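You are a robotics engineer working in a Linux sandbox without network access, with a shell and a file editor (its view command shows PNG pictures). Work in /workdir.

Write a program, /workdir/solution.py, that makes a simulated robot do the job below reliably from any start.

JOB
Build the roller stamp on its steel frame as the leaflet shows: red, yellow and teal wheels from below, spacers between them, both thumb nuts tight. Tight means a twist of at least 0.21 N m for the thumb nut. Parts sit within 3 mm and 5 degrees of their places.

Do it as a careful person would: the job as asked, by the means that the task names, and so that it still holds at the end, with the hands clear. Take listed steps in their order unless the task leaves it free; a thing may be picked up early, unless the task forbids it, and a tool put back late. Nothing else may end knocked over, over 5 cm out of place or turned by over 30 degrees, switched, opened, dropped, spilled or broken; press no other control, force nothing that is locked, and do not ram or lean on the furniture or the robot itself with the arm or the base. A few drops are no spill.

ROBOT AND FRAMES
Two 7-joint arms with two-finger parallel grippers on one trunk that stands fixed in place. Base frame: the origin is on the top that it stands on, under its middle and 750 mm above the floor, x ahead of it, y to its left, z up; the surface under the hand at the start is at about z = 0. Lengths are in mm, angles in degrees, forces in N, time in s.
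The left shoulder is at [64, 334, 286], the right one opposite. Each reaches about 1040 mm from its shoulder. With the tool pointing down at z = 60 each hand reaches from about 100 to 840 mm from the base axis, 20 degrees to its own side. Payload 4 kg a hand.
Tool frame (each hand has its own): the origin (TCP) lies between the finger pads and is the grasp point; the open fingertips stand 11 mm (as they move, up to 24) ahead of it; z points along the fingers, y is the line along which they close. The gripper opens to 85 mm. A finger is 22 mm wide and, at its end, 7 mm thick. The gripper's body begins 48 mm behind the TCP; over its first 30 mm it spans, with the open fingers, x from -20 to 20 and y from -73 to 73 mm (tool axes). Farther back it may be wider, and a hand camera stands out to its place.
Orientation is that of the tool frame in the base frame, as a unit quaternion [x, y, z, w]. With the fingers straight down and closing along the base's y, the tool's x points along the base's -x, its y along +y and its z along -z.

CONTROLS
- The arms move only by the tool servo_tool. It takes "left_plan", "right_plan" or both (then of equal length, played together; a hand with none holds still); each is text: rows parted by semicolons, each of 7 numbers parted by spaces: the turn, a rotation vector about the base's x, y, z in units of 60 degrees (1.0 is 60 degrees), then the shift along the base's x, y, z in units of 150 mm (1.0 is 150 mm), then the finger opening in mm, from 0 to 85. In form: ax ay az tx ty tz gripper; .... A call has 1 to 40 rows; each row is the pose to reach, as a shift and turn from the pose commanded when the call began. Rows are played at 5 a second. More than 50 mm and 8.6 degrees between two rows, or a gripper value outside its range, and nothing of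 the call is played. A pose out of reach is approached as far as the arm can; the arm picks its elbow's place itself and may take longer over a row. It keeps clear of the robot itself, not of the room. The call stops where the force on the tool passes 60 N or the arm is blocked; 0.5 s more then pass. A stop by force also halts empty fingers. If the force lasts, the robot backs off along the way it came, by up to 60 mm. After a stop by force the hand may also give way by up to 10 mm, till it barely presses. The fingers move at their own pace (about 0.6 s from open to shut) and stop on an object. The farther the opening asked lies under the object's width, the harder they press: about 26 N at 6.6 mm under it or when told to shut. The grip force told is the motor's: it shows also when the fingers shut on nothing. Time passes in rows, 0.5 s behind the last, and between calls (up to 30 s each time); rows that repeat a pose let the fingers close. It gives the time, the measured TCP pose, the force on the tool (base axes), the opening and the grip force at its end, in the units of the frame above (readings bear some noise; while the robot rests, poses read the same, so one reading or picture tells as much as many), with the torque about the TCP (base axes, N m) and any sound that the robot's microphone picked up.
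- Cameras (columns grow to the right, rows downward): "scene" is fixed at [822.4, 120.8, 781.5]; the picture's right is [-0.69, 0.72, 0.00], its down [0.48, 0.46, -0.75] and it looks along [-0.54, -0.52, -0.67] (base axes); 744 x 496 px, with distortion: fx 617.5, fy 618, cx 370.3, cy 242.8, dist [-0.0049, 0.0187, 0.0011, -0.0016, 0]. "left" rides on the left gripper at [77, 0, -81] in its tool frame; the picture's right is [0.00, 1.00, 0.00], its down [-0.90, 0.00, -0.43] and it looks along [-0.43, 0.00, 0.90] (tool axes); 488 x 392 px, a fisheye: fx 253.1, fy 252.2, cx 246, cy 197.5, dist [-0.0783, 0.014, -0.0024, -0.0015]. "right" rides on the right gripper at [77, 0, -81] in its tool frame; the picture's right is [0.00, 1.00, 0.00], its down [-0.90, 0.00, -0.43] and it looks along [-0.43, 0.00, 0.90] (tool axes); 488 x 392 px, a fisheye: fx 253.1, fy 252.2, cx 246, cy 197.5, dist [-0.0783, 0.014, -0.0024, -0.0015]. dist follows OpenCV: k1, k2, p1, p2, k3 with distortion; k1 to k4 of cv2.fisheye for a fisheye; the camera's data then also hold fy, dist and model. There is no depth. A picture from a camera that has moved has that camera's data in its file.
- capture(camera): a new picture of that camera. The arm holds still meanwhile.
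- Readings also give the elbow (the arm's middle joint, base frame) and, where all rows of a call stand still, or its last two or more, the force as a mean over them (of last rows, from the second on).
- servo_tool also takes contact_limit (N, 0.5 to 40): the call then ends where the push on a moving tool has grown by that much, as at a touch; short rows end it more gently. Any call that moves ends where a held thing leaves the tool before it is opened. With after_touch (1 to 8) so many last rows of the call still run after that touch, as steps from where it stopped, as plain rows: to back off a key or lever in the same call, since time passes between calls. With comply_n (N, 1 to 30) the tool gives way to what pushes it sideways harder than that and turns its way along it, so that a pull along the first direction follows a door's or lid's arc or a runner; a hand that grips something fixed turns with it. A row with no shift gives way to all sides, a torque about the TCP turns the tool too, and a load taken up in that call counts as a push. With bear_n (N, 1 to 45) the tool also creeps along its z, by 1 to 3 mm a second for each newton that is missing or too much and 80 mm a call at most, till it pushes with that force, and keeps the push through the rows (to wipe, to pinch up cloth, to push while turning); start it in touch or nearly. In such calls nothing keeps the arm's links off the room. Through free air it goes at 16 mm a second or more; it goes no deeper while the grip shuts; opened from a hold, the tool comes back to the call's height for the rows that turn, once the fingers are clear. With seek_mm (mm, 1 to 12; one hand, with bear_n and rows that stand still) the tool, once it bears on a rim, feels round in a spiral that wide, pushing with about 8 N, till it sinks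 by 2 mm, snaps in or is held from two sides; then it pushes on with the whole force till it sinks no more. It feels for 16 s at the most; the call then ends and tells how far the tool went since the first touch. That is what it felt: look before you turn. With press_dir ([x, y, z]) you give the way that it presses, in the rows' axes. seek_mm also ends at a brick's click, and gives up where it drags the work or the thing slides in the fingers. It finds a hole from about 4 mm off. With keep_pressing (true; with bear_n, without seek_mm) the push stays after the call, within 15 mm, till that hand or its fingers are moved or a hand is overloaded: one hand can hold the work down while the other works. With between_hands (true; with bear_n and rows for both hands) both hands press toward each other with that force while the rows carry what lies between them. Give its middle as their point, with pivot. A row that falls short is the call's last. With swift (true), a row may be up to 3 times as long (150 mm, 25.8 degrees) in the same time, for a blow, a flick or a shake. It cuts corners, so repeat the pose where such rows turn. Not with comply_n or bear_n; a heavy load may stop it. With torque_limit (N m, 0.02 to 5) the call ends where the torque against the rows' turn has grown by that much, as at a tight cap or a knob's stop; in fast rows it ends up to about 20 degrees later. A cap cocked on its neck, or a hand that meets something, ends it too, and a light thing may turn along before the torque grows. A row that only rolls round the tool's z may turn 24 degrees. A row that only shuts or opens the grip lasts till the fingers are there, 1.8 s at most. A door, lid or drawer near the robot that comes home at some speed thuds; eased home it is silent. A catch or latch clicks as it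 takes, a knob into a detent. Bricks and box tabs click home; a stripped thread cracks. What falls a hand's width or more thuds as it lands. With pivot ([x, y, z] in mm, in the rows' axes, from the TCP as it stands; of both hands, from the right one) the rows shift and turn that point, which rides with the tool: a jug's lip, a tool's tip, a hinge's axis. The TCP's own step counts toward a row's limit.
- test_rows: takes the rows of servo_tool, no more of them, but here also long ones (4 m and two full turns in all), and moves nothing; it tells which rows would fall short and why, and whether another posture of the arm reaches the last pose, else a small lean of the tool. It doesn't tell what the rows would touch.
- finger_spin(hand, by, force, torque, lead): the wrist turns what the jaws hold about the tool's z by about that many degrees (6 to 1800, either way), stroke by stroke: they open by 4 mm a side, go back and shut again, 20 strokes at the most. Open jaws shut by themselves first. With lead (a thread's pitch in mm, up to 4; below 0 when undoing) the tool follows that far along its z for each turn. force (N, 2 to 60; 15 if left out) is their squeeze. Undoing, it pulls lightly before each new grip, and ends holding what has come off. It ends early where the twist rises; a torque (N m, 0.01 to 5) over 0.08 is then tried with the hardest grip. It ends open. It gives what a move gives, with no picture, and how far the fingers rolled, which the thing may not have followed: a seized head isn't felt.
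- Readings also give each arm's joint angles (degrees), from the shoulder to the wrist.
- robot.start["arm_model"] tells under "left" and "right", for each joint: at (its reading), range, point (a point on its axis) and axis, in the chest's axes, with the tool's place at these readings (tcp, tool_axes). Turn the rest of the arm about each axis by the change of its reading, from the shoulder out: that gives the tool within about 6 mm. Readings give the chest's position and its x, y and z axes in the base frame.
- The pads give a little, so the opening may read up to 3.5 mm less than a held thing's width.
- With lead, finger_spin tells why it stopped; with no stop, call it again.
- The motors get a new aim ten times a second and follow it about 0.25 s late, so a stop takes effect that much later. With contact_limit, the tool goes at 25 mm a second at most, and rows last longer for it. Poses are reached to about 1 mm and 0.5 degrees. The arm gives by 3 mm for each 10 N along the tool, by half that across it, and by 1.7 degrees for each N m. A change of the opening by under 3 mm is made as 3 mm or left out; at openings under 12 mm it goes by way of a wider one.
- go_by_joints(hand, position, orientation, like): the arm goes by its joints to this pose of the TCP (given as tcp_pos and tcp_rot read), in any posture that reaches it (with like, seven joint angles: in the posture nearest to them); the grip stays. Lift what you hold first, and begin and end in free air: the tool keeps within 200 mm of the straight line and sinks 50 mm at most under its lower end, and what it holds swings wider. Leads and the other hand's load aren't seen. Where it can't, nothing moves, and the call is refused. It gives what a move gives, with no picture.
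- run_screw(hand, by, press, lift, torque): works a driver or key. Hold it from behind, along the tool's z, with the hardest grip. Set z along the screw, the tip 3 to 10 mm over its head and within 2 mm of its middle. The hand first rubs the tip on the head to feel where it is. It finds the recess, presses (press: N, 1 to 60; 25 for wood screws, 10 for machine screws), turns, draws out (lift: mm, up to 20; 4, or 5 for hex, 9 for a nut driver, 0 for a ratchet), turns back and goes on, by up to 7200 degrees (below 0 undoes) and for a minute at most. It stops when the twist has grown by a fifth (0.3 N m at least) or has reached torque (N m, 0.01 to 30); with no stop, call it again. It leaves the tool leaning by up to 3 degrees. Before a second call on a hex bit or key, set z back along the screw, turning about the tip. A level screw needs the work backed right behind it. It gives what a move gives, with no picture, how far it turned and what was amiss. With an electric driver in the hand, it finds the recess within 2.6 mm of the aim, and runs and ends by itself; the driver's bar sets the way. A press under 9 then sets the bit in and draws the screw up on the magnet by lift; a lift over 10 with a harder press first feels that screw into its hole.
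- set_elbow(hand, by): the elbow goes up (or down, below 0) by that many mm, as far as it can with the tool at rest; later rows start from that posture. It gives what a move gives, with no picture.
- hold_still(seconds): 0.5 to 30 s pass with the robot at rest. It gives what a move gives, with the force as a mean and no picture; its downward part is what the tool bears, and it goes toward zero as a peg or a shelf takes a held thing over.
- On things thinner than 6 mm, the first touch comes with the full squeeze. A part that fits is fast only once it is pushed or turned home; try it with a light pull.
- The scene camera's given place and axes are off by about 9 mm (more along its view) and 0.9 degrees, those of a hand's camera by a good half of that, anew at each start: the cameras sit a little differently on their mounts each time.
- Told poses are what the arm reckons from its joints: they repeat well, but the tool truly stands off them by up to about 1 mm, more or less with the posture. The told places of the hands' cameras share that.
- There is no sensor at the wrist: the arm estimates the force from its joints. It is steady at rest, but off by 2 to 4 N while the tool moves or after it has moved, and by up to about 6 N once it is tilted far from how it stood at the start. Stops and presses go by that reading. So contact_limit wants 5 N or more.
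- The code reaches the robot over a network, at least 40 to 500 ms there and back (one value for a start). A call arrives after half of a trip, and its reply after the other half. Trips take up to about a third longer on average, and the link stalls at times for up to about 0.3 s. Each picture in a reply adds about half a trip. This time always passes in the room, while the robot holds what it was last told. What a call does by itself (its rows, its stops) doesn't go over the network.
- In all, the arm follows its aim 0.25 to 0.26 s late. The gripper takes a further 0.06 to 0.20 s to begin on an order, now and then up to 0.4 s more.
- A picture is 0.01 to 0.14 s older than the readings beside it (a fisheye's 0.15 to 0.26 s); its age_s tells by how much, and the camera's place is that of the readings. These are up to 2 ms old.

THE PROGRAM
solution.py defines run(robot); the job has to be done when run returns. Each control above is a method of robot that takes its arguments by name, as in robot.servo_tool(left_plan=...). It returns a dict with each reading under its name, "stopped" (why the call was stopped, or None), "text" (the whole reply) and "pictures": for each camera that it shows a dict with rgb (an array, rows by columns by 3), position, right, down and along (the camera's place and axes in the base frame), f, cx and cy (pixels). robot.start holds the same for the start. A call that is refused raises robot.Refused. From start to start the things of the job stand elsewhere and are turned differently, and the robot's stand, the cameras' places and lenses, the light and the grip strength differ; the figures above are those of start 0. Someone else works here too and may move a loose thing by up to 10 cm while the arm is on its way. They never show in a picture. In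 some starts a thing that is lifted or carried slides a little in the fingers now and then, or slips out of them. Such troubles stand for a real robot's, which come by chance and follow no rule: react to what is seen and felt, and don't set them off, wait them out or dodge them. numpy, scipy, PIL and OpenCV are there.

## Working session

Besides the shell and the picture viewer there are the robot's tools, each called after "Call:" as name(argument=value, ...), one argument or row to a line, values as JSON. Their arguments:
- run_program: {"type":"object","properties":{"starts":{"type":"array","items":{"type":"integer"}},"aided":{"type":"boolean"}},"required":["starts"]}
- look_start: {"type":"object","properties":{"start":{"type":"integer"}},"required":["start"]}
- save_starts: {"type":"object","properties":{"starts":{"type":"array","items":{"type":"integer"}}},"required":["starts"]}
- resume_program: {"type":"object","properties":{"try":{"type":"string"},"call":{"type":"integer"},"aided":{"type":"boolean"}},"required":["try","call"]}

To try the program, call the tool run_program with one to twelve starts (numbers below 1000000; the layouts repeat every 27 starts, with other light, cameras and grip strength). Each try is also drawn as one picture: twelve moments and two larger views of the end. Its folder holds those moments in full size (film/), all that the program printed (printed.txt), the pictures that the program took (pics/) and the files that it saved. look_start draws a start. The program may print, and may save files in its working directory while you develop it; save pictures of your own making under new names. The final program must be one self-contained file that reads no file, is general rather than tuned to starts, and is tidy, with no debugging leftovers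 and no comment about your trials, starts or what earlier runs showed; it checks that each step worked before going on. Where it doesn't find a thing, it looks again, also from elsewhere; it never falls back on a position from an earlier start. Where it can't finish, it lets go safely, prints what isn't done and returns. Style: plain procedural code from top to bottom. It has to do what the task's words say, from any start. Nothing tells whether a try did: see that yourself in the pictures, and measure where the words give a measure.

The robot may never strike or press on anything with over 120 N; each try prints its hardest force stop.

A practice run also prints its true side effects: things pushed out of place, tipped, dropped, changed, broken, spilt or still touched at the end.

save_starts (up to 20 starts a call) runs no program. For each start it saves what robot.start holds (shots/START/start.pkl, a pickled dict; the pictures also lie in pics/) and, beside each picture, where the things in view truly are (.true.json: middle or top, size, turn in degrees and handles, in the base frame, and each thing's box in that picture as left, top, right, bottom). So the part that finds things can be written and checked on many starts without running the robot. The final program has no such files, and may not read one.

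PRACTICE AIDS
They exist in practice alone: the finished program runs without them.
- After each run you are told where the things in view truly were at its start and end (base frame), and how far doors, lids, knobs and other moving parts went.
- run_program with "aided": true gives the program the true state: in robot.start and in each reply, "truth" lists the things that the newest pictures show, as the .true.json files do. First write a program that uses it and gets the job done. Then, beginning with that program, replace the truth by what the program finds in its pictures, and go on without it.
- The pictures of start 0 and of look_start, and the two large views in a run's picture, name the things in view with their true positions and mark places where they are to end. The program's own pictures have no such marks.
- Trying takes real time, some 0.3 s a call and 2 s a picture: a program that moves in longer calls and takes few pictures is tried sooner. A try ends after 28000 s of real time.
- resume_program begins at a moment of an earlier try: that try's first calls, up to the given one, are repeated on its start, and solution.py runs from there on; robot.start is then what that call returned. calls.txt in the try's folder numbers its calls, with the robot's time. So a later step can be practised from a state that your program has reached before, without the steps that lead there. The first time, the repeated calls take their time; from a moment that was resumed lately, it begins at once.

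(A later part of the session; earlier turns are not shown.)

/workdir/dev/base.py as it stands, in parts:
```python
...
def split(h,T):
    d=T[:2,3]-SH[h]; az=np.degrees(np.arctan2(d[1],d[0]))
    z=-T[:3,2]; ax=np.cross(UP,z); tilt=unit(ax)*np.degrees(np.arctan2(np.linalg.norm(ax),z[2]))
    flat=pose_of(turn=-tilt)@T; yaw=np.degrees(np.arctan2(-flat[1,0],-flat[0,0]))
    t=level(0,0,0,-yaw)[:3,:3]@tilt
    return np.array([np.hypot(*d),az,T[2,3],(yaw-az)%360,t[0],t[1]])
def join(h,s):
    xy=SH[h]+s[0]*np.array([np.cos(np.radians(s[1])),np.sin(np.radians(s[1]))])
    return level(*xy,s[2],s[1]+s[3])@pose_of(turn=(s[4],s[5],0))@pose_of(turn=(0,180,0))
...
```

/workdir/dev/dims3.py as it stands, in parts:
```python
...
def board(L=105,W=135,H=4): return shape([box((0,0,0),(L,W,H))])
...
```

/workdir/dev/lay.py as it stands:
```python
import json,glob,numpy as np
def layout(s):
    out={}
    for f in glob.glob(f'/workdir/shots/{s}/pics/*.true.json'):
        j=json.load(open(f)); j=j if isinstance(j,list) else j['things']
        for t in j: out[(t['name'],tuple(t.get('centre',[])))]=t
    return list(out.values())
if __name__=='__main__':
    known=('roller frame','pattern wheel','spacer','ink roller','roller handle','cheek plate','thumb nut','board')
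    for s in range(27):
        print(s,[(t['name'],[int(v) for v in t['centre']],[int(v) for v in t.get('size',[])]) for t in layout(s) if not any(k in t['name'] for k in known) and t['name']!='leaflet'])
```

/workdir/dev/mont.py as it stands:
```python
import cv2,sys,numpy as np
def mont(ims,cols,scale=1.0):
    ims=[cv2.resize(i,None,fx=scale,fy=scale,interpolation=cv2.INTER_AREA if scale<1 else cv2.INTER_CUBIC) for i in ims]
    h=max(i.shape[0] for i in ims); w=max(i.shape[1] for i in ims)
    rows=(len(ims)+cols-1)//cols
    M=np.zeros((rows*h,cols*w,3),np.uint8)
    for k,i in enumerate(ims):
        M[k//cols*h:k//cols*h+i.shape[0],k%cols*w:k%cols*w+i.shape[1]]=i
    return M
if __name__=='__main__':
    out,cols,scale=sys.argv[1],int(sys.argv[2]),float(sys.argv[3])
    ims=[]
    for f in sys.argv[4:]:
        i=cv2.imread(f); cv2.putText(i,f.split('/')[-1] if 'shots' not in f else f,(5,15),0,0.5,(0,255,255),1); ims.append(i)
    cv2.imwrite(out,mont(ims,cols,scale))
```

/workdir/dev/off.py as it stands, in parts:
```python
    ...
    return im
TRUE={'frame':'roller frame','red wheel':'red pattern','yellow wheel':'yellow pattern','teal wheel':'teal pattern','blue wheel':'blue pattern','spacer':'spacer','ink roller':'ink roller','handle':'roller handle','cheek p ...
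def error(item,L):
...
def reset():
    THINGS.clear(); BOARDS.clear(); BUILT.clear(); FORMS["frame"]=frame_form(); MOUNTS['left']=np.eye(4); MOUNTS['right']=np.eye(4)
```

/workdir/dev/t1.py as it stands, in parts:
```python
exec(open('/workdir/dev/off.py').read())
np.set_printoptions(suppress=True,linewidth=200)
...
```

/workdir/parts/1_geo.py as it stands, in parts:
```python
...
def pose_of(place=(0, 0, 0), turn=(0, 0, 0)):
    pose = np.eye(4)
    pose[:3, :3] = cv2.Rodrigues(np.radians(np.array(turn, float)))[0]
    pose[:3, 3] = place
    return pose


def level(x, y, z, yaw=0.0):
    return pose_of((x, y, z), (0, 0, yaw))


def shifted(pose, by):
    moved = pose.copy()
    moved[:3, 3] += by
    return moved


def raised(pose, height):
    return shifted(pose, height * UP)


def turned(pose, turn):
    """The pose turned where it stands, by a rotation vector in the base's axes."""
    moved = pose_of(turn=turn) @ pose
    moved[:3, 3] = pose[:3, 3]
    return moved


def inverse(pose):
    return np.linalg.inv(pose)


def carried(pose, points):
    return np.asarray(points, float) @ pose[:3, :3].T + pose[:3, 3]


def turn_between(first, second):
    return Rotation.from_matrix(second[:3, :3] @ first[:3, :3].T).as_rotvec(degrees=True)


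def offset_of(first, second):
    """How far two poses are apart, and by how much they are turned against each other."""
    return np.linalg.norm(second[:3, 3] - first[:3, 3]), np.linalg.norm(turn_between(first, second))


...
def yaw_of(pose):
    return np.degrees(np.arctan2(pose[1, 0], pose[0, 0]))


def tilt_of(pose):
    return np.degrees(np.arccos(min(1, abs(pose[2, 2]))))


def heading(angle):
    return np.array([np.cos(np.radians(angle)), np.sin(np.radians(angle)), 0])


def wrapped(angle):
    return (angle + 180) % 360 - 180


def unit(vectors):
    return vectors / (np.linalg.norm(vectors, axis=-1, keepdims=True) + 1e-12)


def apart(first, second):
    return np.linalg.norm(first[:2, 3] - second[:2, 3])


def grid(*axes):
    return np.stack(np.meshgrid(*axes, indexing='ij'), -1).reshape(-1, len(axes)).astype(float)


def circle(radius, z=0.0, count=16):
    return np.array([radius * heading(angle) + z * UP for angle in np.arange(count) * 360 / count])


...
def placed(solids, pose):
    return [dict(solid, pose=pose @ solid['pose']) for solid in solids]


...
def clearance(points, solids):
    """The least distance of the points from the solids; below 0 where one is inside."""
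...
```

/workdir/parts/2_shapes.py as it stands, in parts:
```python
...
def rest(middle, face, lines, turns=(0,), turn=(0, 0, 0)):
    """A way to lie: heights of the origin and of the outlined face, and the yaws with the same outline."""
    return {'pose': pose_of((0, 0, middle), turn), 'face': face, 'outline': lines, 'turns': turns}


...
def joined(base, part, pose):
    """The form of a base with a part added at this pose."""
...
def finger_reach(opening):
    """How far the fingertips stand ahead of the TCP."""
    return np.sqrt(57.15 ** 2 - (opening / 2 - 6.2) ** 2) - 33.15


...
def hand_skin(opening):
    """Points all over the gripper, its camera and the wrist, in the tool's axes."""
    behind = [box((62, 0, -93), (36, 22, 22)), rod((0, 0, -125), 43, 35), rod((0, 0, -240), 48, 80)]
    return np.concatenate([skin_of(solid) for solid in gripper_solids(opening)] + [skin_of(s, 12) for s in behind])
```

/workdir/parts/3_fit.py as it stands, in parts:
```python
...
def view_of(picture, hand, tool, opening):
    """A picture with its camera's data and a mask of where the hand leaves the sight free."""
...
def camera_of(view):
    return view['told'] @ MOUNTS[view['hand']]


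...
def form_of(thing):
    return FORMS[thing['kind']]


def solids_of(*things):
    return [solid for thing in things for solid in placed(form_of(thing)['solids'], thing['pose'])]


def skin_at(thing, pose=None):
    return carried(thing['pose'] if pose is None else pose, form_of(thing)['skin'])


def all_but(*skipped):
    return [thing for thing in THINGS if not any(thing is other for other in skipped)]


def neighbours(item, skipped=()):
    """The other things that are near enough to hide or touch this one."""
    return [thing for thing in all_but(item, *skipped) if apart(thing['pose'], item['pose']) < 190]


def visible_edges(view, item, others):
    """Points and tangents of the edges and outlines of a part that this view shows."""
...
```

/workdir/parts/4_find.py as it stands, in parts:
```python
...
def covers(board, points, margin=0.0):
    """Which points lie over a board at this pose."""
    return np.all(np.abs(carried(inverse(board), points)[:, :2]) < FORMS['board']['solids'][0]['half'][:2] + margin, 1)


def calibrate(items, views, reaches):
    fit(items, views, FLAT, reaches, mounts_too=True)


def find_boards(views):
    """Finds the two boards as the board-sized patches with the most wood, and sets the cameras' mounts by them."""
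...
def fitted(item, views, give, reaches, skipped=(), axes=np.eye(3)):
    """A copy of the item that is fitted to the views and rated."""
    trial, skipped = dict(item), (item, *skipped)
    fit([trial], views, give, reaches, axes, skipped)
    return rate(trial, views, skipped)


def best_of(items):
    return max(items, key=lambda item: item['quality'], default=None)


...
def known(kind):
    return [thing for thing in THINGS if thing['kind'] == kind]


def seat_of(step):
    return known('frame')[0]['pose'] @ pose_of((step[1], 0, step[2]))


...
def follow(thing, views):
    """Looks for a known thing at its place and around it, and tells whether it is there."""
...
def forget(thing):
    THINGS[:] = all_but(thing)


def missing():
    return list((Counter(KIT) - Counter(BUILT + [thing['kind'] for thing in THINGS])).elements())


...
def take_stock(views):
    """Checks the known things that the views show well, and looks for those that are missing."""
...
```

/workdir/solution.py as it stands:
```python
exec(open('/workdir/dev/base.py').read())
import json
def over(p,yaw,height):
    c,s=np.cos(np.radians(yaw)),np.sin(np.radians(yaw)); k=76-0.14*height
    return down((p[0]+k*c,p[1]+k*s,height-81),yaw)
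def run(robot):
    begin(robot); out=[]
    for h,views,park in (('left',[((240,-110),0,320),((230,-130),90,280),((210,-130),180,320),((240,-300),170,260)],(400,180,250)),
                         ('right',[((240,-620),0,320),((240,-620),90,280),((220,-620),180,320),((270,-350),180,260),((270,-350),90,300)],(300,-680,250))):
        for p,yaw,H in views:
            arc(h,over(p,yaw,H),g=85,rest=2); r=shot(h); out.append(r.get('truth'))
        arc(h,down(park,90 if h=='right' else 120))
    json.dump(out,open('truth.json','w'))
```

```bash
cd /workdir
cat > parts/5_move.py <<'E'
# ---------------------------------------------------------------- moving the hands

OVERHEAD = 96.0     # the height from which hands and loads pass over everything on the table
RIG = {}            # the robot and its newest reply
HANDS = {hand: {'opening': 85.0, 'held': None, 'grip': None} for hand in SHOULDERS}


class Trouble(Exception):
    """A step went wrong and has to be tried again."""


def tool_of(hand):
    tool = pose_of(RIG['reply'][hand + '_tcp_pos'])
    tool[:3, :3] = Rotation.from_quat(RIG['reply'][hand + '_tcp_rot']).as_matrix()
    return tool


def width_of(hand):
    return RIG['reply'][hand + '_width']


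def down(place, yaw, lean=0.0):
    """A tool pose with the fingers down; leaning raises the camera and points the fingers to its side."""
    return level(*place, yaw) @ pose_of(turn=(0, 180 + lean, 0))


def control(name, **arguments):
    """Runs a control of the robot and gives the reason for which it stopped, if any."""
    try:
        RIG['reply'] = getattr(RIG['robot'], name)(**arguments)
    except RIG['robot'].Refused as refusal:
        raise Trouble(f'the robot refused a move ({refusal})')
    for hand, state in HANDS.items():
        if state['held'] is not None:
            state['held']['pose'] = tool_of(hand) @ inverse(state['grip'])
    return RIG['reply']['stopped']


def look(hand):
    picture = RIG['robot'].capture(camera=hand)['pictures'][hand]
    RIG['view'] = view_of(picture, hand, tool_of(hand), min(85, max(width_of(hand), 0)))
    return RIG['view']


def play(hand, poses, **limit):
    """Runs a hand through the poses, and tells whether a contact limit ended that early."""
    state = HANDS[hand]
    for first in range(0, len(poses), 24):
        start = tool_of(hand)
        rows = [(*turn_between(start, pose) / 60, *(pose - start)[:3, 3] / 150, state['opening'])
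                for pose in poses[first:first + 24]]
        plan = ';'.join(' '.join(f'{number:.5f}' for number in row) for row in rows)
        stopped = control('servo_tool', **{hand + '_plan': plan}, **limit)
        if state['held'] is not None and ('left the tool' in (stopped or '') or width_of(hand) < 3):
            state['held'] = None
            raise Trouble('a part slipped out of the fingers')
        if stopped and limit:
            return True
        if stopped:
            raise Trouble(f'the {hand} arm was stopped')
    shift, turn = offset_of(tool_of(hand), poses[-1])
    if shift > 6 or turn > 4:
        raise Trouble(f'the {hand} arm fell short of its aim')
    return False


def set_fingers(hand, opening):
    HANDS[hand]['opening'] = opening
    play(hand, [tool_of(hand)])


def glide(hand, goal, step=30.0, **limit):
    """Moves a hand straight to a pose."""
    start = tool_of(hand)
    shift, turn = offset_of(start, goal)
    shares = np.linspace(0, 1, int(max(shift / step, turn / 7)) + 2)[1:]
    poses = [turned(shifted(start, s * (goal - start)[:3, 3]), s * turn_between(start, goal)) for s in shares]
    return play(hand, poses + [goal] * (not limit), **limit)


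def settle(hand, goal):
    """Brings a hand onto a pose as closely as the arm can."""
    for _ in range(3):
        shift, turn = offset_of(tool_of(hand), goal)
        if shift > 0.35 or turn > 0.4:
            glide(hand, goal)


def feel_to(hand, goal, force=7):
    """Moves a hand on gently till it arrives or a second touch halts it; gives the distance that is left."""
    left = offset_of(tool_of(hand), goal)[0]
    while glide(hand, goal, step=5, contact_limit=force):
        before, left = left, offset_of(tool_of(hand), goal)[0]
        if left < 1 or before - left < 3:
            break
    return offset_of(tool_of(hand), goal)[0]


def forearm_of(bearing, distance, height):
    """The forearm's axes with the elbow up, for a wrist at this place about the shoulder."""
    span = np.hypot(distance, height)
    bend = np.arccos(np.clip((span ** 2 + FOREARM ** 2 - UPPER_ARM ** 2) / (2 * span * FOREARM), -1, 1))
    pitch = 90 + np.degrees(bend - np.arctan2(height, distance))
    return level(*(distance * heading(bearing) + height * UP), bearing) @ pose_of(turn=(0, pitch, 0))


def posture_of(hand, tool):
    """Bearing, distance and height of the wrist about the shoulder, and the wrist's roll, flex and spin."""
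    x, y, height = carried(tool, (0, 0, -WRIST)) - SHOULDERS[hand]
    place = np.degrees(np.arctan2(y, x)), np.hypot(x, y), height
    turn = forearm_of(*place)[:3, :3].T @ tool[:3, :3]
    roll, flex, spin = np.degrees([np.arctan2(turn[1, 2], turn[0, 2]), np.arccos(np.clip(turn[2, 2], -1, 1)),
                                   np.arctan2(turn[2, 1], -turn[2, 0])])
    return np.array([*place, roll, flex, spin % 360])


def tool_at(hand, posture):
    roll, flex, spin = posture[3:]
    wrist = shifted(forearm_of(*posture[:3]), SHOULDERS[hand]) @ level(0, 0, 0, roll) @ pose_of(turn=(0, flex, 0))
    return wrist @ level(0, 0, WRIST, spin)


def ease_of(hand, tool):
    """How far a pose is inside the arm's limits: below 0 it is out of reach, and 1 is as good as any."""
    bearing, distance, height, roll, flex, spin = posture_of(hand, tool)
    span = np.hypot(distance, height)
    return min(1, (span - 250) / 25, (726 - span) / 40, (75 - abs(roll)) / 40, (flex - 6) / 8, (110 - flex) / 15,
               (158 - abs(spin - 180)) / 40, (125 - abs(bearing)) / 20)


def bulk_of(hand):
    """Points on a hand and on what it holds, in the tool's axes."""
    state = HANDS[hand]
    if state['held'] is None:
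        return hand_skin(int(np.clip(width_of(hand), 0, 85)))
    return np.concatenate([hand_skin(int(width_of(hand))), skin_at(state['held'], inverse(state['grip']))])


def aloft(tool, bulk):
    """The pose, raised if need be till these points of the hand pass over everything."""
    return raised(tool, max(0, OVERHEAD - carried(tool, bulk)[:, 2].min()))


def rise(hand):
    goal = aloft(tool_of(hand), bulk_of(hand))
    if offset_of(tool_of(hand), goal)[0] > 2:
        glide(hand, goal, step=20)


def swing(hand, goal):
    """Takes a hand up and, round its shoulder, to a pose or to the free air above it."""
    rise(hand)
    bulk, poses = bulk_of(hand), [tool_of(hand)]
    start, end = posture_of(hand, poses[0]), posture_of(hand, aloft(goal, bulk))
    spin = 180 + RIG['reply'][hand + '_joint angles'][6] * (1 if hand == 'left' else -1)
    start[5] = spin + wrapped(start[5] - spin)
    path = [aloft(tool_at(hand, posture), bulk) for posture in np.linspace(start, end, 250)]
    for pose, after in zip(path, path[1:]):
        shift, turn = offset_of(poses[-1], after)
        if shift > 38 or turn > 7:
            poses.append(pose)
    play(hand, poses[1:] + [path[-1]] * 3)


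def other_than(hand):
    return 'left' if hand == 'right' else 'right'


def park(hand):
    rest_pose = down((400, 180, 250), 120) if hand == 'left' else down((300, -680, 250), 90)
    if offset_of(tool_of(hand), rest_pose)[0] > 20:
        swing(hand, rest_pose)


# ---------------------------------------------------------------- looking over the table

TOUR = {'left': [((240, -110), 0, 320), ((230, -130), 90, 280), ((210, -130), 180, 320), ((240, -300), 170, 260)],
        'right': [((240, -620), 0, 320), ((240, -620), 90, 280), ((220, -620), 180, 320), ((270, -350), 180, 260),
                  ((270, -350), 90, 300)]}


def over(point, yaw, height):
    """The tool's pose from which its camera looks down on a point from this height."""
    return down(np.array([*point[:2], height - 81]) + (76 - 0.14 * height) * heading(yaw), yaw)


def views_from(hand, tools):
    park(other_than(hand))
    rise(hand)
    set_fingers(hand, 85)
    views = []
    for tool in tools:
        swing(hand, tool)
        views.append(look(hand))
    return views


def survey(round_number=0):
    """Looks over the whole bench with both hands, each round from other sides, and takes stock."""
    views = []
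    for hand, stops in TOUR.items():
        tools = [over(point, yaw + 35 * round_number, height - 25 * round_number) for point, yaw, height in stops]
        views += views_from(hand, [tool for tool in tools if ease_of(hand, tool) > 0])
    if len(BOARDS) < 2:
        find_boards(views)
    take_stock(views)
    calibrate(BOARDS + [thing for thing in THINGS if thing.get('flat')], views, (4, 3, 3, 2, 2, 1.3, 1.3))


def look_around(point):
    """Looks at a place from three sides and takes stock there."""
    options = {hand: [tool for yaw in range(-60, 300, 20) for tool in [over(point, yaw, 235)]
                      if ease_of(hand, tool) > 0.2 and clearance(carried(tool, hand_skin(85)), COLUMNS) > 50]
               for hand in HANDS}
    hand = max(('right', 'left'), key=lambda hand: min(len(options[hand]), 9))
    tools = sorted(options[hand], key=lambda tool: posture_of(hand, tool)[5])
    if len(tools) < 3:
        return survey()
    take_stock(views_from(hand, [tools[int(share * len(tools))] for share in (0.15, 0.5, 0.85)]))


E
cat > parts/6_plan.py <<'E'
# ---------------------------------------------------------------- choosing grips and places

def pinches(width, room, places, yaws=(0,), leans=(0, 10, -10, 20, -20, 30, 40, 50, -30, -40)):
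    """Grips on upright lines of a part; each place gives the line and the height of the fingers' lowest corner."""
    grips = []
    for rank, place in enumerate(places):
        for yaw, lean in grid(yaws, leans):
            side = 1 if lean >= 0 else -1
            corner = pose_of((side * 11 * (1 - abs(lean) / 80), 0, 0), (0, 180 + lean, 0))
            grips.append({'pose': level(*place, yaw) @ corner @ pose_of((side * 11, 0, -finger_reach(width))),
                          'width': width, 'opening': width + room, 'cost': 0.4 * rank + max(lean / 25, -lean / 15)})
    return grips


GRIPS = {
    **{colour + ' wheel': pinches(52, 18, [(0, 0, -4.5)]) for colour in ('red', 'yellow', 'teal')},
    'spacer': pinches(24, 18, [(0, 0, -3)]),
    'ink roller': pinches(28, 18, [(0, 0, 6.5)]),
    'thumb nut': pinches(29, 18, [(0, 0, -5)]),
    'cheek plate': pinches(48, 20, [(0, 0, -6), (18, 0, -6), (0, 0, -1.7)], (0, 180)),
    'handle': pinches(28, 20, [(12, 0, 6.5)], (0, 180)) + pinches(64, 12, [(0, 0, 11.5)], (90, 270), (35, 45, 55, -35, -45)),
    'frame': pinches(8, 18, [(PIN, 0, 44), (STUD, 0, 56), (STUD, 0, 67)], range(0, 360, 30)),
}
WORKROOM = [box((37, 0, 45), (135, 58, 45))]        # what has to be free around the frame, in its axes


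def room_at(tool, opening, solids):
    """The gap between a hand at this pose and the solids; below 0 also if it meets a floor or the robot."""
    points = carried(tool, hand_skin(int(opening)))
    low = points[points[:, 2] < OVERHEAD]
    on_board = np.any([covers(board['pose'], low, 2) for board in BOARDS] + [np.zeros(len(low), bool)], 0)
    if np.any(low[:, 2] < 0.7 + BOARD_TOP * on_board) or clearance(points[::4], COLUMNS) < 35:
        return -1.0
    return clearance(low, solids)


def cost_to_pick(hand, grip, part, pose, ignored=()):
    """What speaks against taking a part that lies at this pose with this grip; infinite if it can't be done."""
    tool, others = pose @ grip['pose'], solids_of(*all_but(part, *ignored))
    ease = ease_of(hand, tool)
    if ease > 0:
        bulk = np.concatenate([hand_skin(grip['opening']), skin_at(part, inverse(grip['pose']))])
        ease = min(ease, ease_of(hand, aloft(tool, bulk)))
    if ease <= 0 or tool[2, 2] > -0.5 or room_at(tool, grip['width'], others) < 2:
        return np.inf
    own = placed(form_of(part)['solids'], pose)
    room = min(room_at(tool, grip['opening'], others), room_at(raised(tool, 15), grip['opening'], others),
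               4 * room_at(tool, grip['opening'], own))
    return np.inf if room < 3 else 1 - ease + max(0, 1 - room / 14) + max(0, -tool[2, 0]) * 2


def release_height(tool, width, part, most):
    """How far above its place a part has to be let go for the hand to stay clear, or None if that is too far."""
    others = solids_of(*all_but(part))
    for height in (0, 1, 2, 4, 6, 9, 12, 15):
        if height <= most and all(room_at(raised(tool, height + up), width + wider, others) > 2.2
                                  for up, wider in ((0, 10), (0, 0), (15, 10))):
            return height
    return None


def cost_to_place(hand, grip, part, pose, most):
    """What speaks against setting a part at this pose with this grip, from so high above it at the most."""
    tool = pose @ grip['pose']
    ease = ease_of(hand, tool)
    if ease > 0:
        bulk = np.concatenate([hand_skin(grip['width']), skin_at(part, inverse(grip['pose']))])
        ease = min(ease, ease_of(hand, aloft(tool, bulk)))
    height = release_height(tool, grip['width'], part, most) if ease > 0 and tool[2, 2] < -0.5 else None
    if height is None:
        return np.inf
    room = room_at(raised(tool, height + 6), grip['width'] + 10, solids_of(*all_but(part)))
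    return 1 - ease + height / 20 + max(0, 1 - room / 8) + max(0, -tool[2, 0]) * 2


def cheapest(cost_of, pose, part):
    """The lowest cost among the poses in which a part looks as it does at this one, and that pose."""
    return min(((cost_of(pose @ twin), pose @ twin) for twin in form_of(part)['twins']), key=lambda pair: pair[0])


def ways_to_pick(part, pose, ignored=()):
    """Yields each hand and grip that can take a part at this pose, the simplest grips first."""
    for grip in sorted(GRIPS[part['kind']], key=lambda grip: grip['cost']):
        for hand in ('right', 'left'):
            cost, start = cheapest(lambda twin: cost_to_pick(hand, grip, part, twin, ignored), pose, part)
            if cost < np.inf:
                yield {'hand': hand, 'grip': grip, 'start': start, 'cost': grip['cost'] + cost}


def best_move(part, picks, goal, most):
    """Of the ways to pick a part, the best that can also set it at the goal, or None."""
    best = {'cost': np.inf}
    for pick in picks:
        if pick['grip']['cost'] + 0.5 >= best['cost']:
            break
        if pick['cost'] < best['cost']:
            cost, end = cheapest(lambda twin: cost_to_place(pick['hand'], pick['grip'], part, twin, most), goal, part)
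            best = min(best, dict(pick, goal=end, cost=pick['cost'] + cost), key=lambda move: move['cost'])
    return best if best['cost'] < np.inf else None


def workroom():
    return placed(WORKROOM, RIG['site']) if 'site' in RIG else []


def free_spots(part):
    """Poses in which a part stands upright on free, even ground, the roomiest and nearest first."""
    shape, spots = form_of(part), []
    solids = solids_of(*all_but(part)) + workroom() + COLUMNS
    yaws = [0] if shape['round'] else range(0, 360, 30)
    for x, y, yaw in grid(np.arange(150, 370, 24), np.arange(-760, 40, 24), yaws):
        pose = level(x, y, 0, yaw) @ shape['rests'][0]['pose']
        skin = carried(pose, shape['skin'][::3])
        on_board = any(covers(board['pose'], skin, -5).all() for board in BOARDS)
        if skin[:, 0].max() < BENCH[1, 0] - 30 and (on_board or not any(covers(b['pose'], skin, 8).any() for b in BOARDS)):
            room = clearance(skin + on_board * BOARD_TOP * UP, solids)
            if room > 16:
                cost = apart(pose, part['pose']) / 8 - min(room, 50) + abs(x - 290) / 6
                spots.append((cost, raised(pose, on_board * BOARD_TOP)))
    return [pose for _, pose in sorted(spots, key=lambda spot: spot[0])]


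def move_aside(part, picks, final=None):
    """A move to a free spot, from which the part can go on to its final place if one is given; or None."""
    for spot in free_spots(part)[:120]:
        move = best_move(part, picks, spot, 1)
        if move and (final is None or best_move(part, ways_to_pick(part, spot), final, 15)):
            return move
    return None


def in_the_way(site):
    room = placed(WORKROOM, site)
    return [thing for thing in THINGS if thing['kind'] not in ('frame', 'rails') and clearance(skin_at(thing), room) < 0]


def choose_site():
    """Where to build: on the bare table in reach of both hands, with few things to clear away."""
    options = []
    for x, y, yaw in grid(np.arange(325, 366, 10), np.arange(-420, -279, 7), np.arange(60, 121, 10)):
        site = level(x, y, 0, yaw)
        base = carried(site, grid(np.linspace(-72, 72, 9), (-24, 24), (0,)))
        axle = down(carried(site, (AXLE, 0, 30)), 180)
        if ease_of('right', axle) > 0 and not any(covers(board['pose'], base, 9).any() for board in BOARDS):
            blockers = sum(30 if thing['kind'] in GRIPS else 500 for thing in in_the_way(site))
            options.append((blockers + abs(x - 325) + abs(y + 340) / 2 + abs(yaw - 90) / 2, len(options), site))
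    if not options:
        raise Trouble('there is no room to build')
    return min(options)[2]


E
cat > parts/7_job.py <<'E'
# ---------------------------------------------------------------- taking and placing parts

def let_go(hand):
    HANDS[hand]['held'] = None
    set_fingers(hand, min(85, width_of(hand) + 12))


def take(part, move):
    """Grips a part as planned; tells False if it has moved so far that the plan is out of date."""
    hand, grip = move['hand'], move['grip']
    park(other_than(hand))
    rise(hand)
    set_fingers(hand, grip['opening'])
    part['pose'] = move['start']
    swing(hand, part['pose'] @ grip['pose'])
    lowest = carried(part['pose'] @ grip['pose'], hand_skin(grip['opening']))[:, 2].min()
    for height in (skin_at(part)[:, 2].max() + 9 - lowest, 0):
        if not follow(part, [look(hand)]):
            raise Trouble(f"the {part['kind']} is not where it was")
        shift, turn = offset_of(part['pose'], move['start'])
        if shift > 5 or turn > 5:
            return False
        tool = part['pose'] @ grip['pose']
        settle(hand, raised(tool, tool_of(hand)[2, 3] - tool[2, 3]))
        if feel_to(hand, raised(tool, height), 8) > 2:
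            raise Trouble(f"the hand met something on its way to the {part['kind']}")
    set_fingers(hand, 0)
    if abs(width_of(hand) - grip['width'] + 1) > 3:
        raise Trouble(f"the fingers missed the {part['kind']}")
    HANDS[hand].update(held=part, grip=grip['pose'])
    rise(hand)
    return True


def measure_grip(hand, view):
    """Finds how the held part sits between the fingers, where it may have slid."""
    part, tool = HANDS[hand]['held'], tool_of(hand)
    axes = tool[:3, :3]
    firm = fitted(part, [view], (6, 0, 0, 0, 0, 0), (6, 4, 2.5, 1.3), axes=axes)
    trials = [dict(part, pose=tool @ pose_of((x, 0, z), (0, pitch, 0)) @ inverse(HANDS[hand]['grip']))
              for x, z, pitch in grid((-5, 0, 5), (0, 4), (-20, -10, 0, 10, 20))]
    trials = [fitted(trial, [view], (6, 0, 6, 0, 9, 0), (5, 3), (part,), axes) for trial in trials]
    slid = fitted(best_of(trials), [view], (6, 0, 6, 0, 9, 0), (3, 2, 1.3), (part,), axes)
    seen = slid if slid['quality'] > 1.12 * firm['quality'] else firm
    if seen['quality'] > 0.7 * SURE:
        part['pose'] = seen['pose']
        HANDS[hand]['grip'] = inverse(seen['pose']) @ tool
    return seen['quality'] > 0.7 * SURE


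def put_down(hand, goal):
    """Sets the held part on the table or a board."""
    part = HANDS[hand]['held']
    swing(hand, goal @ HANDS[hand]['grip'])
    measure_grip(hand, look(hand))
    tool = goal @ HANDS[hand]['grip']
    swing(hand, tool)
    feel_to(hand, raised(tool, -1), 6)
    let_go(hand)
    part.update(pose=goal, flat=True)
    views = [look(hand)]
    rise(hand)
    if not follow(part, views + [look(hand)]):
        raise Trouble(f"the {part['kind']} did not stay where it was put")


def lookout(hand, tool, frame):
    """A pose near the given one from which the camera sees the most of the frame past the held part."""
    bulk, here, options = bulk_of(hand), tool_of(hand), []
    for angle, distance in grid(np.arange(0, 360, 30), (35, 55)):
        pose = aloft(shifted(tool, distance * heading(angle)), bulk)
        if ease_of(hand, pose) > 0:
            view = dict(RIG['view'], told=pose @ inverse(here) @ RIG['view']['told'])
            load = placed(form_of(HANDS[hand]['held'])['solids'], pose @ inverse(HANDS[hand]['grip']))
            points = visible_edges(view, frame, load)[0]
            steep = unit(camera_of(view)[:3, 3] - points)[:, 2]
            options.append((np.sum(steep ** 2 * (1 + points[:, 2] / 20)), len(options), pose))
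    return max(options)[2] if options else tool


def thread_on(hand, step, twin):
    """Brings the held part over its post and down it as far as the hand may go; tells whether it went on."""
    part, frame = HANDS[hand]['held'], known('frame')[0]
    measure_grip(hand, look(hand))
    swing(hand, lookout(hand, seat_of(step) @ twin @ HANDS[hand]['grip'], frame))
    view = look(hand)
    if not measure_grip(hand, view) or not follow(frame, [view]):
        raise Trouble(f'the {step[0]} or the frame is not to be seen')
    seat = seat_of(step) @ twin
    tool = seat @ HANDS[hand]['grip']
    height = release_height(tool, width_of(hand), part, 15)
    if height is None or ease_of(hand, tool) < -0.2:
        raise Trouble(f'the {step[0]} sits badly in the fingers')
    entry = raised(tool, step[3] - skin_at(part, seat)[:, 2].min())
    swing(hand, tool)
    for nudge in [0 * UP, *circle(1.6, count=6)]:
        settle(hand, shifted(entry, nudge + 3 * UP))
        glide(hand, shifted(entry, nudge - 5 * UP), step=2, contact_limit=5)
        if tool_of(hand)[2, 3] < entry[2, 3] - 2.8:
            if tool_of(hand)[2, 3] > tool[2, 3] + height + 1:
                feel_to(hand, shifted(tool, nudge + height * UP), 7)
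            return True
    return False


def mount(part, move, step):
    """Puts a held part on its post and looks where it has come to rest."""
    hand, frame = move['hand'], known('frame')[0]
    twin = inverse(seat_of(step)) @ move['goal']
    if not any(thread_on(hand, step, twin) for _ in range(3)):
        raise Trouble(f'the {step[0]} does not go onto its post')
    let_go(hand)
    part.update(pose=seat_of(step), flat=True)
    views = [look(hand)]
    rise(hand)
    views.append(look(hand))
    if not (follow(frame, views) and follow(part, views)):
        raise Trouble(f'the {step[0]} is not to be seen on its post')


def find(kind):
    """The known things of a kind; if there are none, after looking over the bench again from other sides."""
    for round_number in range(3):
        if not known(kind):
            survey(round_number)
    if not known(kind):
        raise Trouble(f'there is no {kind} to be seen')
    return known(kind)


def set_aside(part, final=None):
    """Stands a part on a free spot, or else first clears away a part that hinders taking it."""
    move = move_aside(part, list(ways_to_pick(part, part['pose'])), final)
    if move is not None:
        if take(part, move):
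            put_down(move['hand'], move['goal'])
        return
    for other in sorted(neighbours(part), key=lambda other: apart(other['pose'], part['pose'])):
        if other['kind'] in GRIPS and other['kind'] != 'frame' and any(ways_to_pick(part, part['pose'], (other,))):
            move = move_aside(other, list(ways_to_pick(other, other['pose'])))
            if move is not None and take(other, move):
                return put_down(move['hand'], move['goal'])
    raise Trouble(f"no hand can take the {part['kind']}")


def recover():
    """Empties the hands, raises them and looks at the place where the work went wrong."""
    busy = min(HANDS, key=lambda hand: tool_of(hand)[2, 3])
    place = tool_of(busy)[:3, 3]
    for hand, state in HANDS.items():
        part = state['held']
        if part is not None:
            rise(hand)
            grip = {'pose': state['grip'], 'width': int(width_of(hand)), 'cost': 0}
            move = move_aside(part, [{'hand': hand, 'grip': grip, 'cost': 0}])
            put_down(hand, move['goal'] if move else free_spots(part)[0])
        elif state['opening'] == 0:
            let_go(hand)
        rise(hand)
    look_around(place)


def work_at(task, *arguments):
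    """Repeats a task till it tells that it is done, recovering from what goes wrong; tells whether it got there."""
    upset = False
    for _ in range(14):
        try:
            if upset:
                recover()
            upset = False
            if task(*arguments):
                return True
        except Trouble as trouble:
            print('Trying again:', trouble)
            upset = True
    return False


# ---------------------------------------------------------------- the job

def prepare_site():
    """Clears room in reach of both hands and stands the frame there."""
    frame = find('frame')[0]
    RIG['site'] = site = choose_site()
    for blocker in in_the_way(site):
        if blocker['kind'] in GRIPS:
            step = next(step for step in STEPS if step[0] == blocker['kind'])
            set_aside(blocker, site @ pose_of((step[1], 0, step[2])))
            return False
    shift, turn = offset_of(frame['pose'], site)
    if shift < 12 and turn < 8:
        return True
    picks = list(ways_to_pick(frame, frame['pose']))
    for share in (1, 0.6):
        move = best_move(frame, picks, turned(site, (1 - share) * turn_between(site, frame['pose'])), 1)
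        if move is not None:
            if take(frame, move):
                put_down(move['hand'], move['goal'])
            return False
    raise Trouble('no hand can move the frame')


def seated(part, step):
    local = inverse(seat_of(step)) @ part['pose']
    return np.hypot(*local[:2, 3]) < 2.5 and abs(local[2, 3]) < (4 if step[0] == 'thumb nut' else 2) \
        and tilt_of(local) < 4 and (form_of(part)['round'] or abs(yaw_of(local)) < 4)


def add_part(step):
    """Brings the step's part onto the frame, by way of a free spot where one grip can't do it."""
    frame = find('frame')[0]
    part = min(find(step[0]), key=lambda part: apart(part['pose'], seat_of(step)))
    if seated(part, step):
        forget(part)
        BUILT.append(step[0])
        FORMS['frame'] = joined(FORMS['frame'], form_of(part), pose_of((step[1], 0, step[2])))
        return True
    move = best_move(part, ways_to_pick(part, part['pose']), seat_of(step), 15) if part['flat'] else None
    if move is None or tilt_of(part['pose']) > 20:
        set_aside(part, seat_of(step))
    elif take(part, move):
        mount(part, move, step)
    return False


def run(robot):
    RIG.update(robot=robot, reply=robot.start)
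    work_at(lambda: survey() or True)
    work_at(prepare_site)
    for step in STEPS:
        if not work_at(add_part, step):
            print('Not done:', step[0])
            return
E
cat > dev/tail.py <<'E'


# ======== development only
import time as _time, pickle as _pickle
_log = open('log.txt', 'w'); _T0 = _time.time(); _TRUTH = {}
np.set_printoptions(suppress=True, linewidth=220, precision=1)
_print = print
def log(*a):
    _log.write('%4d %5.0f ' % (_N[0], RIG['reply']['time_s']) + ' '.join(str(x) for x in a) + '\n'); _log.flush()
def print(*a):
    _print(*a); log('PRINT', *a)
_N = [0]
_TRUE={'frame':'roller frame','red wheel':'red pattern','yellow wheel':'yellow pattern','teal wheel':'teal pattern','blue wheel':'blue pattern','spacer':'spacer','ink roller':'ink roller','handle':'roller handle','cheek plate':'cheek plate','thumb nut':'thumb nut','board':' board','rails':'zzz'}
def _err(item):
    c = carried(item['pose'], {'frame': (0, 0, 39), 'handle': (39, 0, 0)}.get(item['kind'], (0, 0, 0)))
    ts = [t for t in _TRUTH.get('now', []) if _TRUE[item['kind']] in t['name'] and 'centre' in t]
    if not ts: return ''
    t = min(ts, key=lambda t: np.linalg.norm(c - t['centre'])); e = c - t['centre']
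    dy = wrapped(yaw_of(item['pose']) - t.get('yaw', 0)) if item['kind'] in ('frame', 'handle', 'cheek plate') else 0
    return 'ERR %s dyaw %.1f tilt %.0f/%s' % (e.round(1), dy, tilt_of(item['pose']), t.get('tilt'))
def _d(item):
    return '%s %s yaw %.1f tilt %.1f q %.2f m %.2f n %d %s' % (item['kind'], item['pose'][:3, 3].round(1), yaw_of(item['pose']), tilt_of(item['pose']), item.get('quality', 0), item.get('match', 0), item.get('shown', 0), '' if item.get('flat') else 'LEANS')
class _Spy:
    def __init__(self, robot): self._r = robot; self.start = robot.start; self.Refused = robot.Refused
    def __getattr__(self, name):
        def call(**kw):
            r = getattr(self._r, name)(**kw); _N[0] += 1
            if name == 'capture':
                if 'truth' in r: _TRUTH['now'] = r['truth']
            else:
                h = kw.get('hand') or ('left' if 'left_plan' in kw else 'right')
                extra = [l for l in r['text'].split('\n') if not l.startswith(('left_', 'right_', 'chest', 'time_s', 'left joints', 'right joints', 'stopped'))]
                if r['stopped'] or extra or name != 'servo_tool' or _VERBOSE:
                    log('   .', name, h, {k: v for k, v in kw.items() if 'plan' not in k and k != 'hand'}, r[h + '_tcp_pos'], 'F', r[h + '_force'], 'w', r[h + '_width'], 'Q', np.round(r[h + '_joint angles']).astype(int).tolist(), (r['stopped'] or '')[:90].replace('the force on the tool changed', 'touch'), ' | '.join(extra)[:200])
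            return r
        return call
_VERBOSE = False
def _wrap(name, before=None, after=None):
    f = globals()[name]
    def g(*a, **k):
        if before: before(*a, **k)
        t = _time.process_time(); r = f(*a, **k); t = _time.process_time() - t
        if after: after(r, *a, **k)
        if t > 8: log('   slow', name, round(t))
        return r
    globals()[name] = g
def _mv(m):
    if not m: return None
    return '%s cost %.2f grip %.2f w %d pick %s place %s at %s' % (m['hand'], m['cost'], m['grip']['cost'], m['grip']['width'], posture_of(m['hand'], m['start'] @ m['grip']['pose']).round(0) if 'start' in m else '', posture_of(m['hand'], m['goal'] @ m['grip']['pose']).round(0), m['goal'][:3, 3].round(0))
_wrap('follow', after=lambda r, t, v: log('  follow', r, len(v), _d(t), _err(t)))
_wrap('take', before=lambda p, m: log('TAKE', p['kind'], _mv(m)), after=lambda r, p, m: log('  took', r, width_of(m['hand'])))
_wrap('measure_grip', before=lambda h, v: _TRUTH.update(grip=HANDS[h]['grip']), after=lambda r, h, v: log('  grip', r, (inverse(HANDS[h]['grip'])[:3, 3] - inverse(_TRUTH['grip'])[:3, 3]).round(1), turn_between(inverse(_TRUTH['grip']), inverse(HANDS[h]['grip'])).round(1), _err(HANDS[h]['held'])))
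_wrap('thread_on', after=lambda r, h, s, t: log('  thread', r, HANDS[h]['held']['pose'][:3, 3].round(1), 'seat', seat_of(s)[:3, 3].round(1)))
_wrap('put_down', before=lambda h, g: log('PUT', h, g[:3, 3].round(0), round(yaw_of(g))))
_wrap('survey', after=lambda r, *a: (log('SURVEY missing', missing(), [round(float(b['match']), 2) for b in BOARDS], [np.r_[MOUNTS[h][:3, 3], turn_between(np.eye(4), MOUNTS[h])].round(1).tolist() for h in MOUNTS]), [log('     ', _d(t)) for t in THINGS if t['kind'] != 'rails' and (t['quality'] < 0.52 or not t['flat'])]))
_wrap('look_around', before=lambda p: log('AROUND', np.round(p)), after=lambda r, p: log('  missing', missing()))
_wrap('choose_site', after=lambda r: log('SITE', r[:3, 3], round(yaw_of(r))))
_wrap('move_aside'); _wrap('best_move')
def _save(tag):
    _pickle.dump(dict(THINGS=THINGS, BOARDS=BOARDS, BUILT=BUILT, MOUNTS=MOUNTS, HANDS=HANDS, frame=FORMS['frame'], site=RIG.get('site'), reply={k: v for k, v in RIG['reply'].items() if k != 'pictures'}), open('state_%03d.pkl' % _N[0], 'wb'))
_wrap('work_at', before=lambda t, *a: (log('==== WORK', t.__name__, *a), _save(t.__name__)))
_wrap('look', after=lambda r, h: _save('look'))
_run = run
def run(robot):
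    try:
        _run(_Spy(robot))
    except Exception:
        import traceback; log(traceback.format_exc()); _print(traceback.format_exc()[-300:])
    log('END real', round(_time.time() - _T0), 'cpu', round(_time.process_time()))
E
cat > dev/mk <<'E'
#!/bin/bash
cd /workdir; cat parts/*.py > solution.py
[ "$1" = final ] || cat dev/tail.py >> solution.py
python3 -m pyflakes solution.py 2>/dev/null | grep -v redefinition; python3 -c "import ast;ast.parse(open('/workdir/solution.py').read())"; cat parts/*.py | awk 'length>120{print "long line", NR, length}'
E
chmod +x dev/mk; dev/mk
cat > dev/t4.py <<'E'
exec(open('/workdir/dev/off.py').read())
np.set_printoptions(suppress=True,linewidth=200,precision=1)
import os
def mv(m):
    if not m: return None
    return '%s cost %.2f grip %.2f w %d pick %s place %s at %s' % (m['hand'], m['cost'], m['grip']['cost'], m['grip']['width'], posture_of(m['hand'], m['start'] @ m['grip']['pose']).round(0), posture_of(m['hand'], m['goal'] @ m['grip']['pose']).round(0), np.r_[m['goal'][:3, 3],yaw_of(m['goal'])].round(0))
def world(s):
    reset(); RIG.clear()
    for t in layout(s):
        k=[k for k,v in TRUE.items() if v in t['name']]
        if not k or 'centre' not in t: continue
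        k=k[0]; c=np.array(t['centre']); 
        if k=='board': BOARDS.append({'kind':k,'pose':level(c[0],c[1],4,t['yaw'])}); continue
        P=level(*c,t['yaw'])
        if k=='frame': P=raised(P,-39)
        if k=='handle':
            if t['tilt']>60: P=P@pose_of(turn=(90,0,0)); P[2,3]=14+8*(c[2]>19)
            else: P[2,3]=27.25+8*(c[2]>31)
            P=P@pose_of((-39,0,0))
        if k=='spacer': P[2,3]=12.5
        THINGS.append({'kind':k,'pose':P,'flat':True})
        if k=='cheek plate': THINGS.append({'kind':'rails','pose':P})
def simulate(s,verbose):
    world(s); t0=time.time()
    if missing(): print(s,'missing',missing()); return
    out=[]
    def take(part,move):
        if verbose or move['cost']>1.6: print('   ',part['kind'],part['pose'][:3,3].round(0),mv(move),round(time.time()-t0,1))
        out.append('%s%s%.1f'%(part['kind'][:3],move['hand'][0].upper(),move['cost'])); RIG['p']=part; return True
    def put_down(hand,goal): RIG['p']['pose']=goal
    def mount(part,move,step): part['pose']=seat_of(step)
    globals().update(take=take,put_down=put_down,mount=mount,recover=lambda:None)
    ok=work_at(prepare_site)
    for st in STEPS:
        ok=ok and work_at(add_part,st)
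    print(s,ok,RIG['site'][:2,3],round(yaw_of(RIG['site'])),' '.join(out),round(time.time()-t0,1))
if __name__=='__main__':
    for s in map(int,sys.argv[2:]): simulate(s,sys.argv[1]=='v')
E
python3 dev/t4.py v 9 12
```

```text
long line 648 123
long line 961 125
long line 1055 123
long line 1074 121
    frame [ 179. -354.    0.] left cost 2.53 grip 1.07 w 8 pick [-77. 604. 100. -10.  55.  62.] place [-61. 687. 100. -10.  78. 101.] at [ 325. -350.    0.   80.] 0.5
    red wheel [ 255. -575.   14.] right cost 0.92 grip 0.00 w 52 pick [-51. 313.  53.  -0.  16. 152.] place [-16. 266.  50.   0.   9. 264.] at [ 316. -403.   11.   80.] 1.2
    spacer [ 313. -661.   12.] right cost 0.20 grip 0.00 w 24 pick [-53. 417.  57.   0.  30. 225.] place [-16. 266.  66.  -0.  13.  69.] at [ 316. -403.   22.  -85.] 1.4
    yellow wheel [ 134. -632.   14.] right cost 0.00 grip 0.00 w 52 pick [-76. 311.  53.  -0.  16. 142.] place [-16. 266.  71.  -0.  14.  69.] at [ 316. -403.   32.  -85.] 1.5
    spacer [ 289. -718.   12.] right cost 0.05 grip 0.00 w 24 pick [-59. 451.  57.   0.  34. 219.] place [-16. 266.  87.   0.  18. 264.] at [ 316. -403.   42.   80.] 1.7
    teal wheel [ 215. -667.   14.] right cost 0.00 grip 0.00 w 52 pick [-65. 371.  53.   0.  23. 203.] place [-16. 266.  92.  -0.  19.  69.] at [ 316. -403.   53.  -85.] 1.8
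    ink roller [ 340. -598.   35.] right cost 0.00 grip 0.00 w 28 pick [-44. 388.  88.   0.  31. 234.] place [ -7. 265.  85.   0.  17. 273.] at [ 323. -363.   32.   80.] 2.0
    handle [ 259. -116.   35.] right cost 0.00 grip 0.00 w 28 pick [ 45. 284.  89.  -0.  20. 132.] place [  7. 276.  86.   0.  19. 287.] at [ 332. -309.   32.   80.] 2.0
    cheek plate [182. -88.  20.] right cost 0.28 grip 0.00 w 48 pick [ 63. 271.  59.  -0.  12. 164.] place [ -4. 266. 101.  -0.  22.  96.] at [ 325. -350.   62.   80.] 2.0
    thumb nut [ 339. -160.   15.] right cost 0.00 grip 0.00 w 29 pick [ 31. 327.  57.   0.  19. 297.] place [  8. 278. 122.   0.  28. 183.] at [ 335. -293.   80. -175.] 2.2
    thumb nut [368. -94.  15.] right cost 0.00 grip 0.00 w 29 pick [ 37. 388.  57.   0.  26. 221.] place [-16. 266. 122.  -0.  27. 159.] at [ 316. -403.   80. -175.] 2.3
9 True [ 325. -350.] 80 fraL2.5 redR0.9 spaR0.2 yelR0.0 spaR0.1 teaR0.0 inkR0.0 hanR0.0 cheR0.3 thuR0.0 thuR0.0 2.3
    frame [ 183. -345.    0.] left cost 0.72 grip 0.40 w 8 pick [-78. 632. 103.  -0.  65. 111.] place [-67. 670. 103.  -0.  72. 113.] at [ 325. -343.    0.   90.] 0.6
    red wheel [ 265. -587.   14.] right cost 0.79 grip 0.00 w 52 pick [-51. 329.  53.  -0.  18. 123.] place [-14. 273.  50.   0.  10. 256.] at [ 325. -397.   11.   90.] 1.1
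    spacer [ 355. -652.   12.] right cost 0.08 grip 0.00 w 24 pick [-48. 437.  57.   0.  32. 257.] place [-14. 273.  66.  -0.  14.  61.] at [ 325. -397.   22.  -75.] 1.3
    yellow wheel [ 187. -695.   14.] right cost 0.00 grip 0.00 w 52 pick [-71. 386.  53.  -0.  25. 118.] place [-14. 273.  71.   0.  15. 256.] at [ 325. -397.   32.   90.] 1.5
    spacer [ 359. -703.   12.] right cost 0.05 grip 0.00 w 24 pick [-51. 478.  57.   0.  37. 259.] place [-14. 273.  87.   0.  19. 256.] at [ 325. -397.   42.   90.] 1.6
    teal wheel [ 284. -698.   14.] right cost 0.00 grip 0.00 w 52 pick [-59. 431.  53.  -0.  31. 107.] place [-14. 273.  92.   0.  20. 256.] at [ 325. -397.   53.   90.] 1.8
    ink roller [ 351. -567.   35.] right cost 0.00 grip 0.00 w 28 pick [-39. 375.  88.   0.  30. 210.] place [ -6. 266.  85.   0.  18. 264.] at [ 325. -356.   32.   90.] 1.9
Trying again: no hand can take the handle
Trying again: no hand can take the handle
Trying again: no hand can take the handle
Trying again: no hand can take the handle
Trying again: no hand can take the handle
Trying again: no hand can take the handle
Trying again: no hand can take the handle
Trying again: no hand can take the handle
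Trying again: no hand can take the handle
Trying again: no hand can take the handle
Trying again: no hand can take the handle
Trying again: no hand can take the handle
Trying again: no hand can take the handle
Trying again: no hand can take the handle
12 False [ 325. -343.] 90 fraL0.7 redR0.8 spaR0.1 yelR0.0 spaR0.1 teaR0.0 inkR0.0 11.7
```

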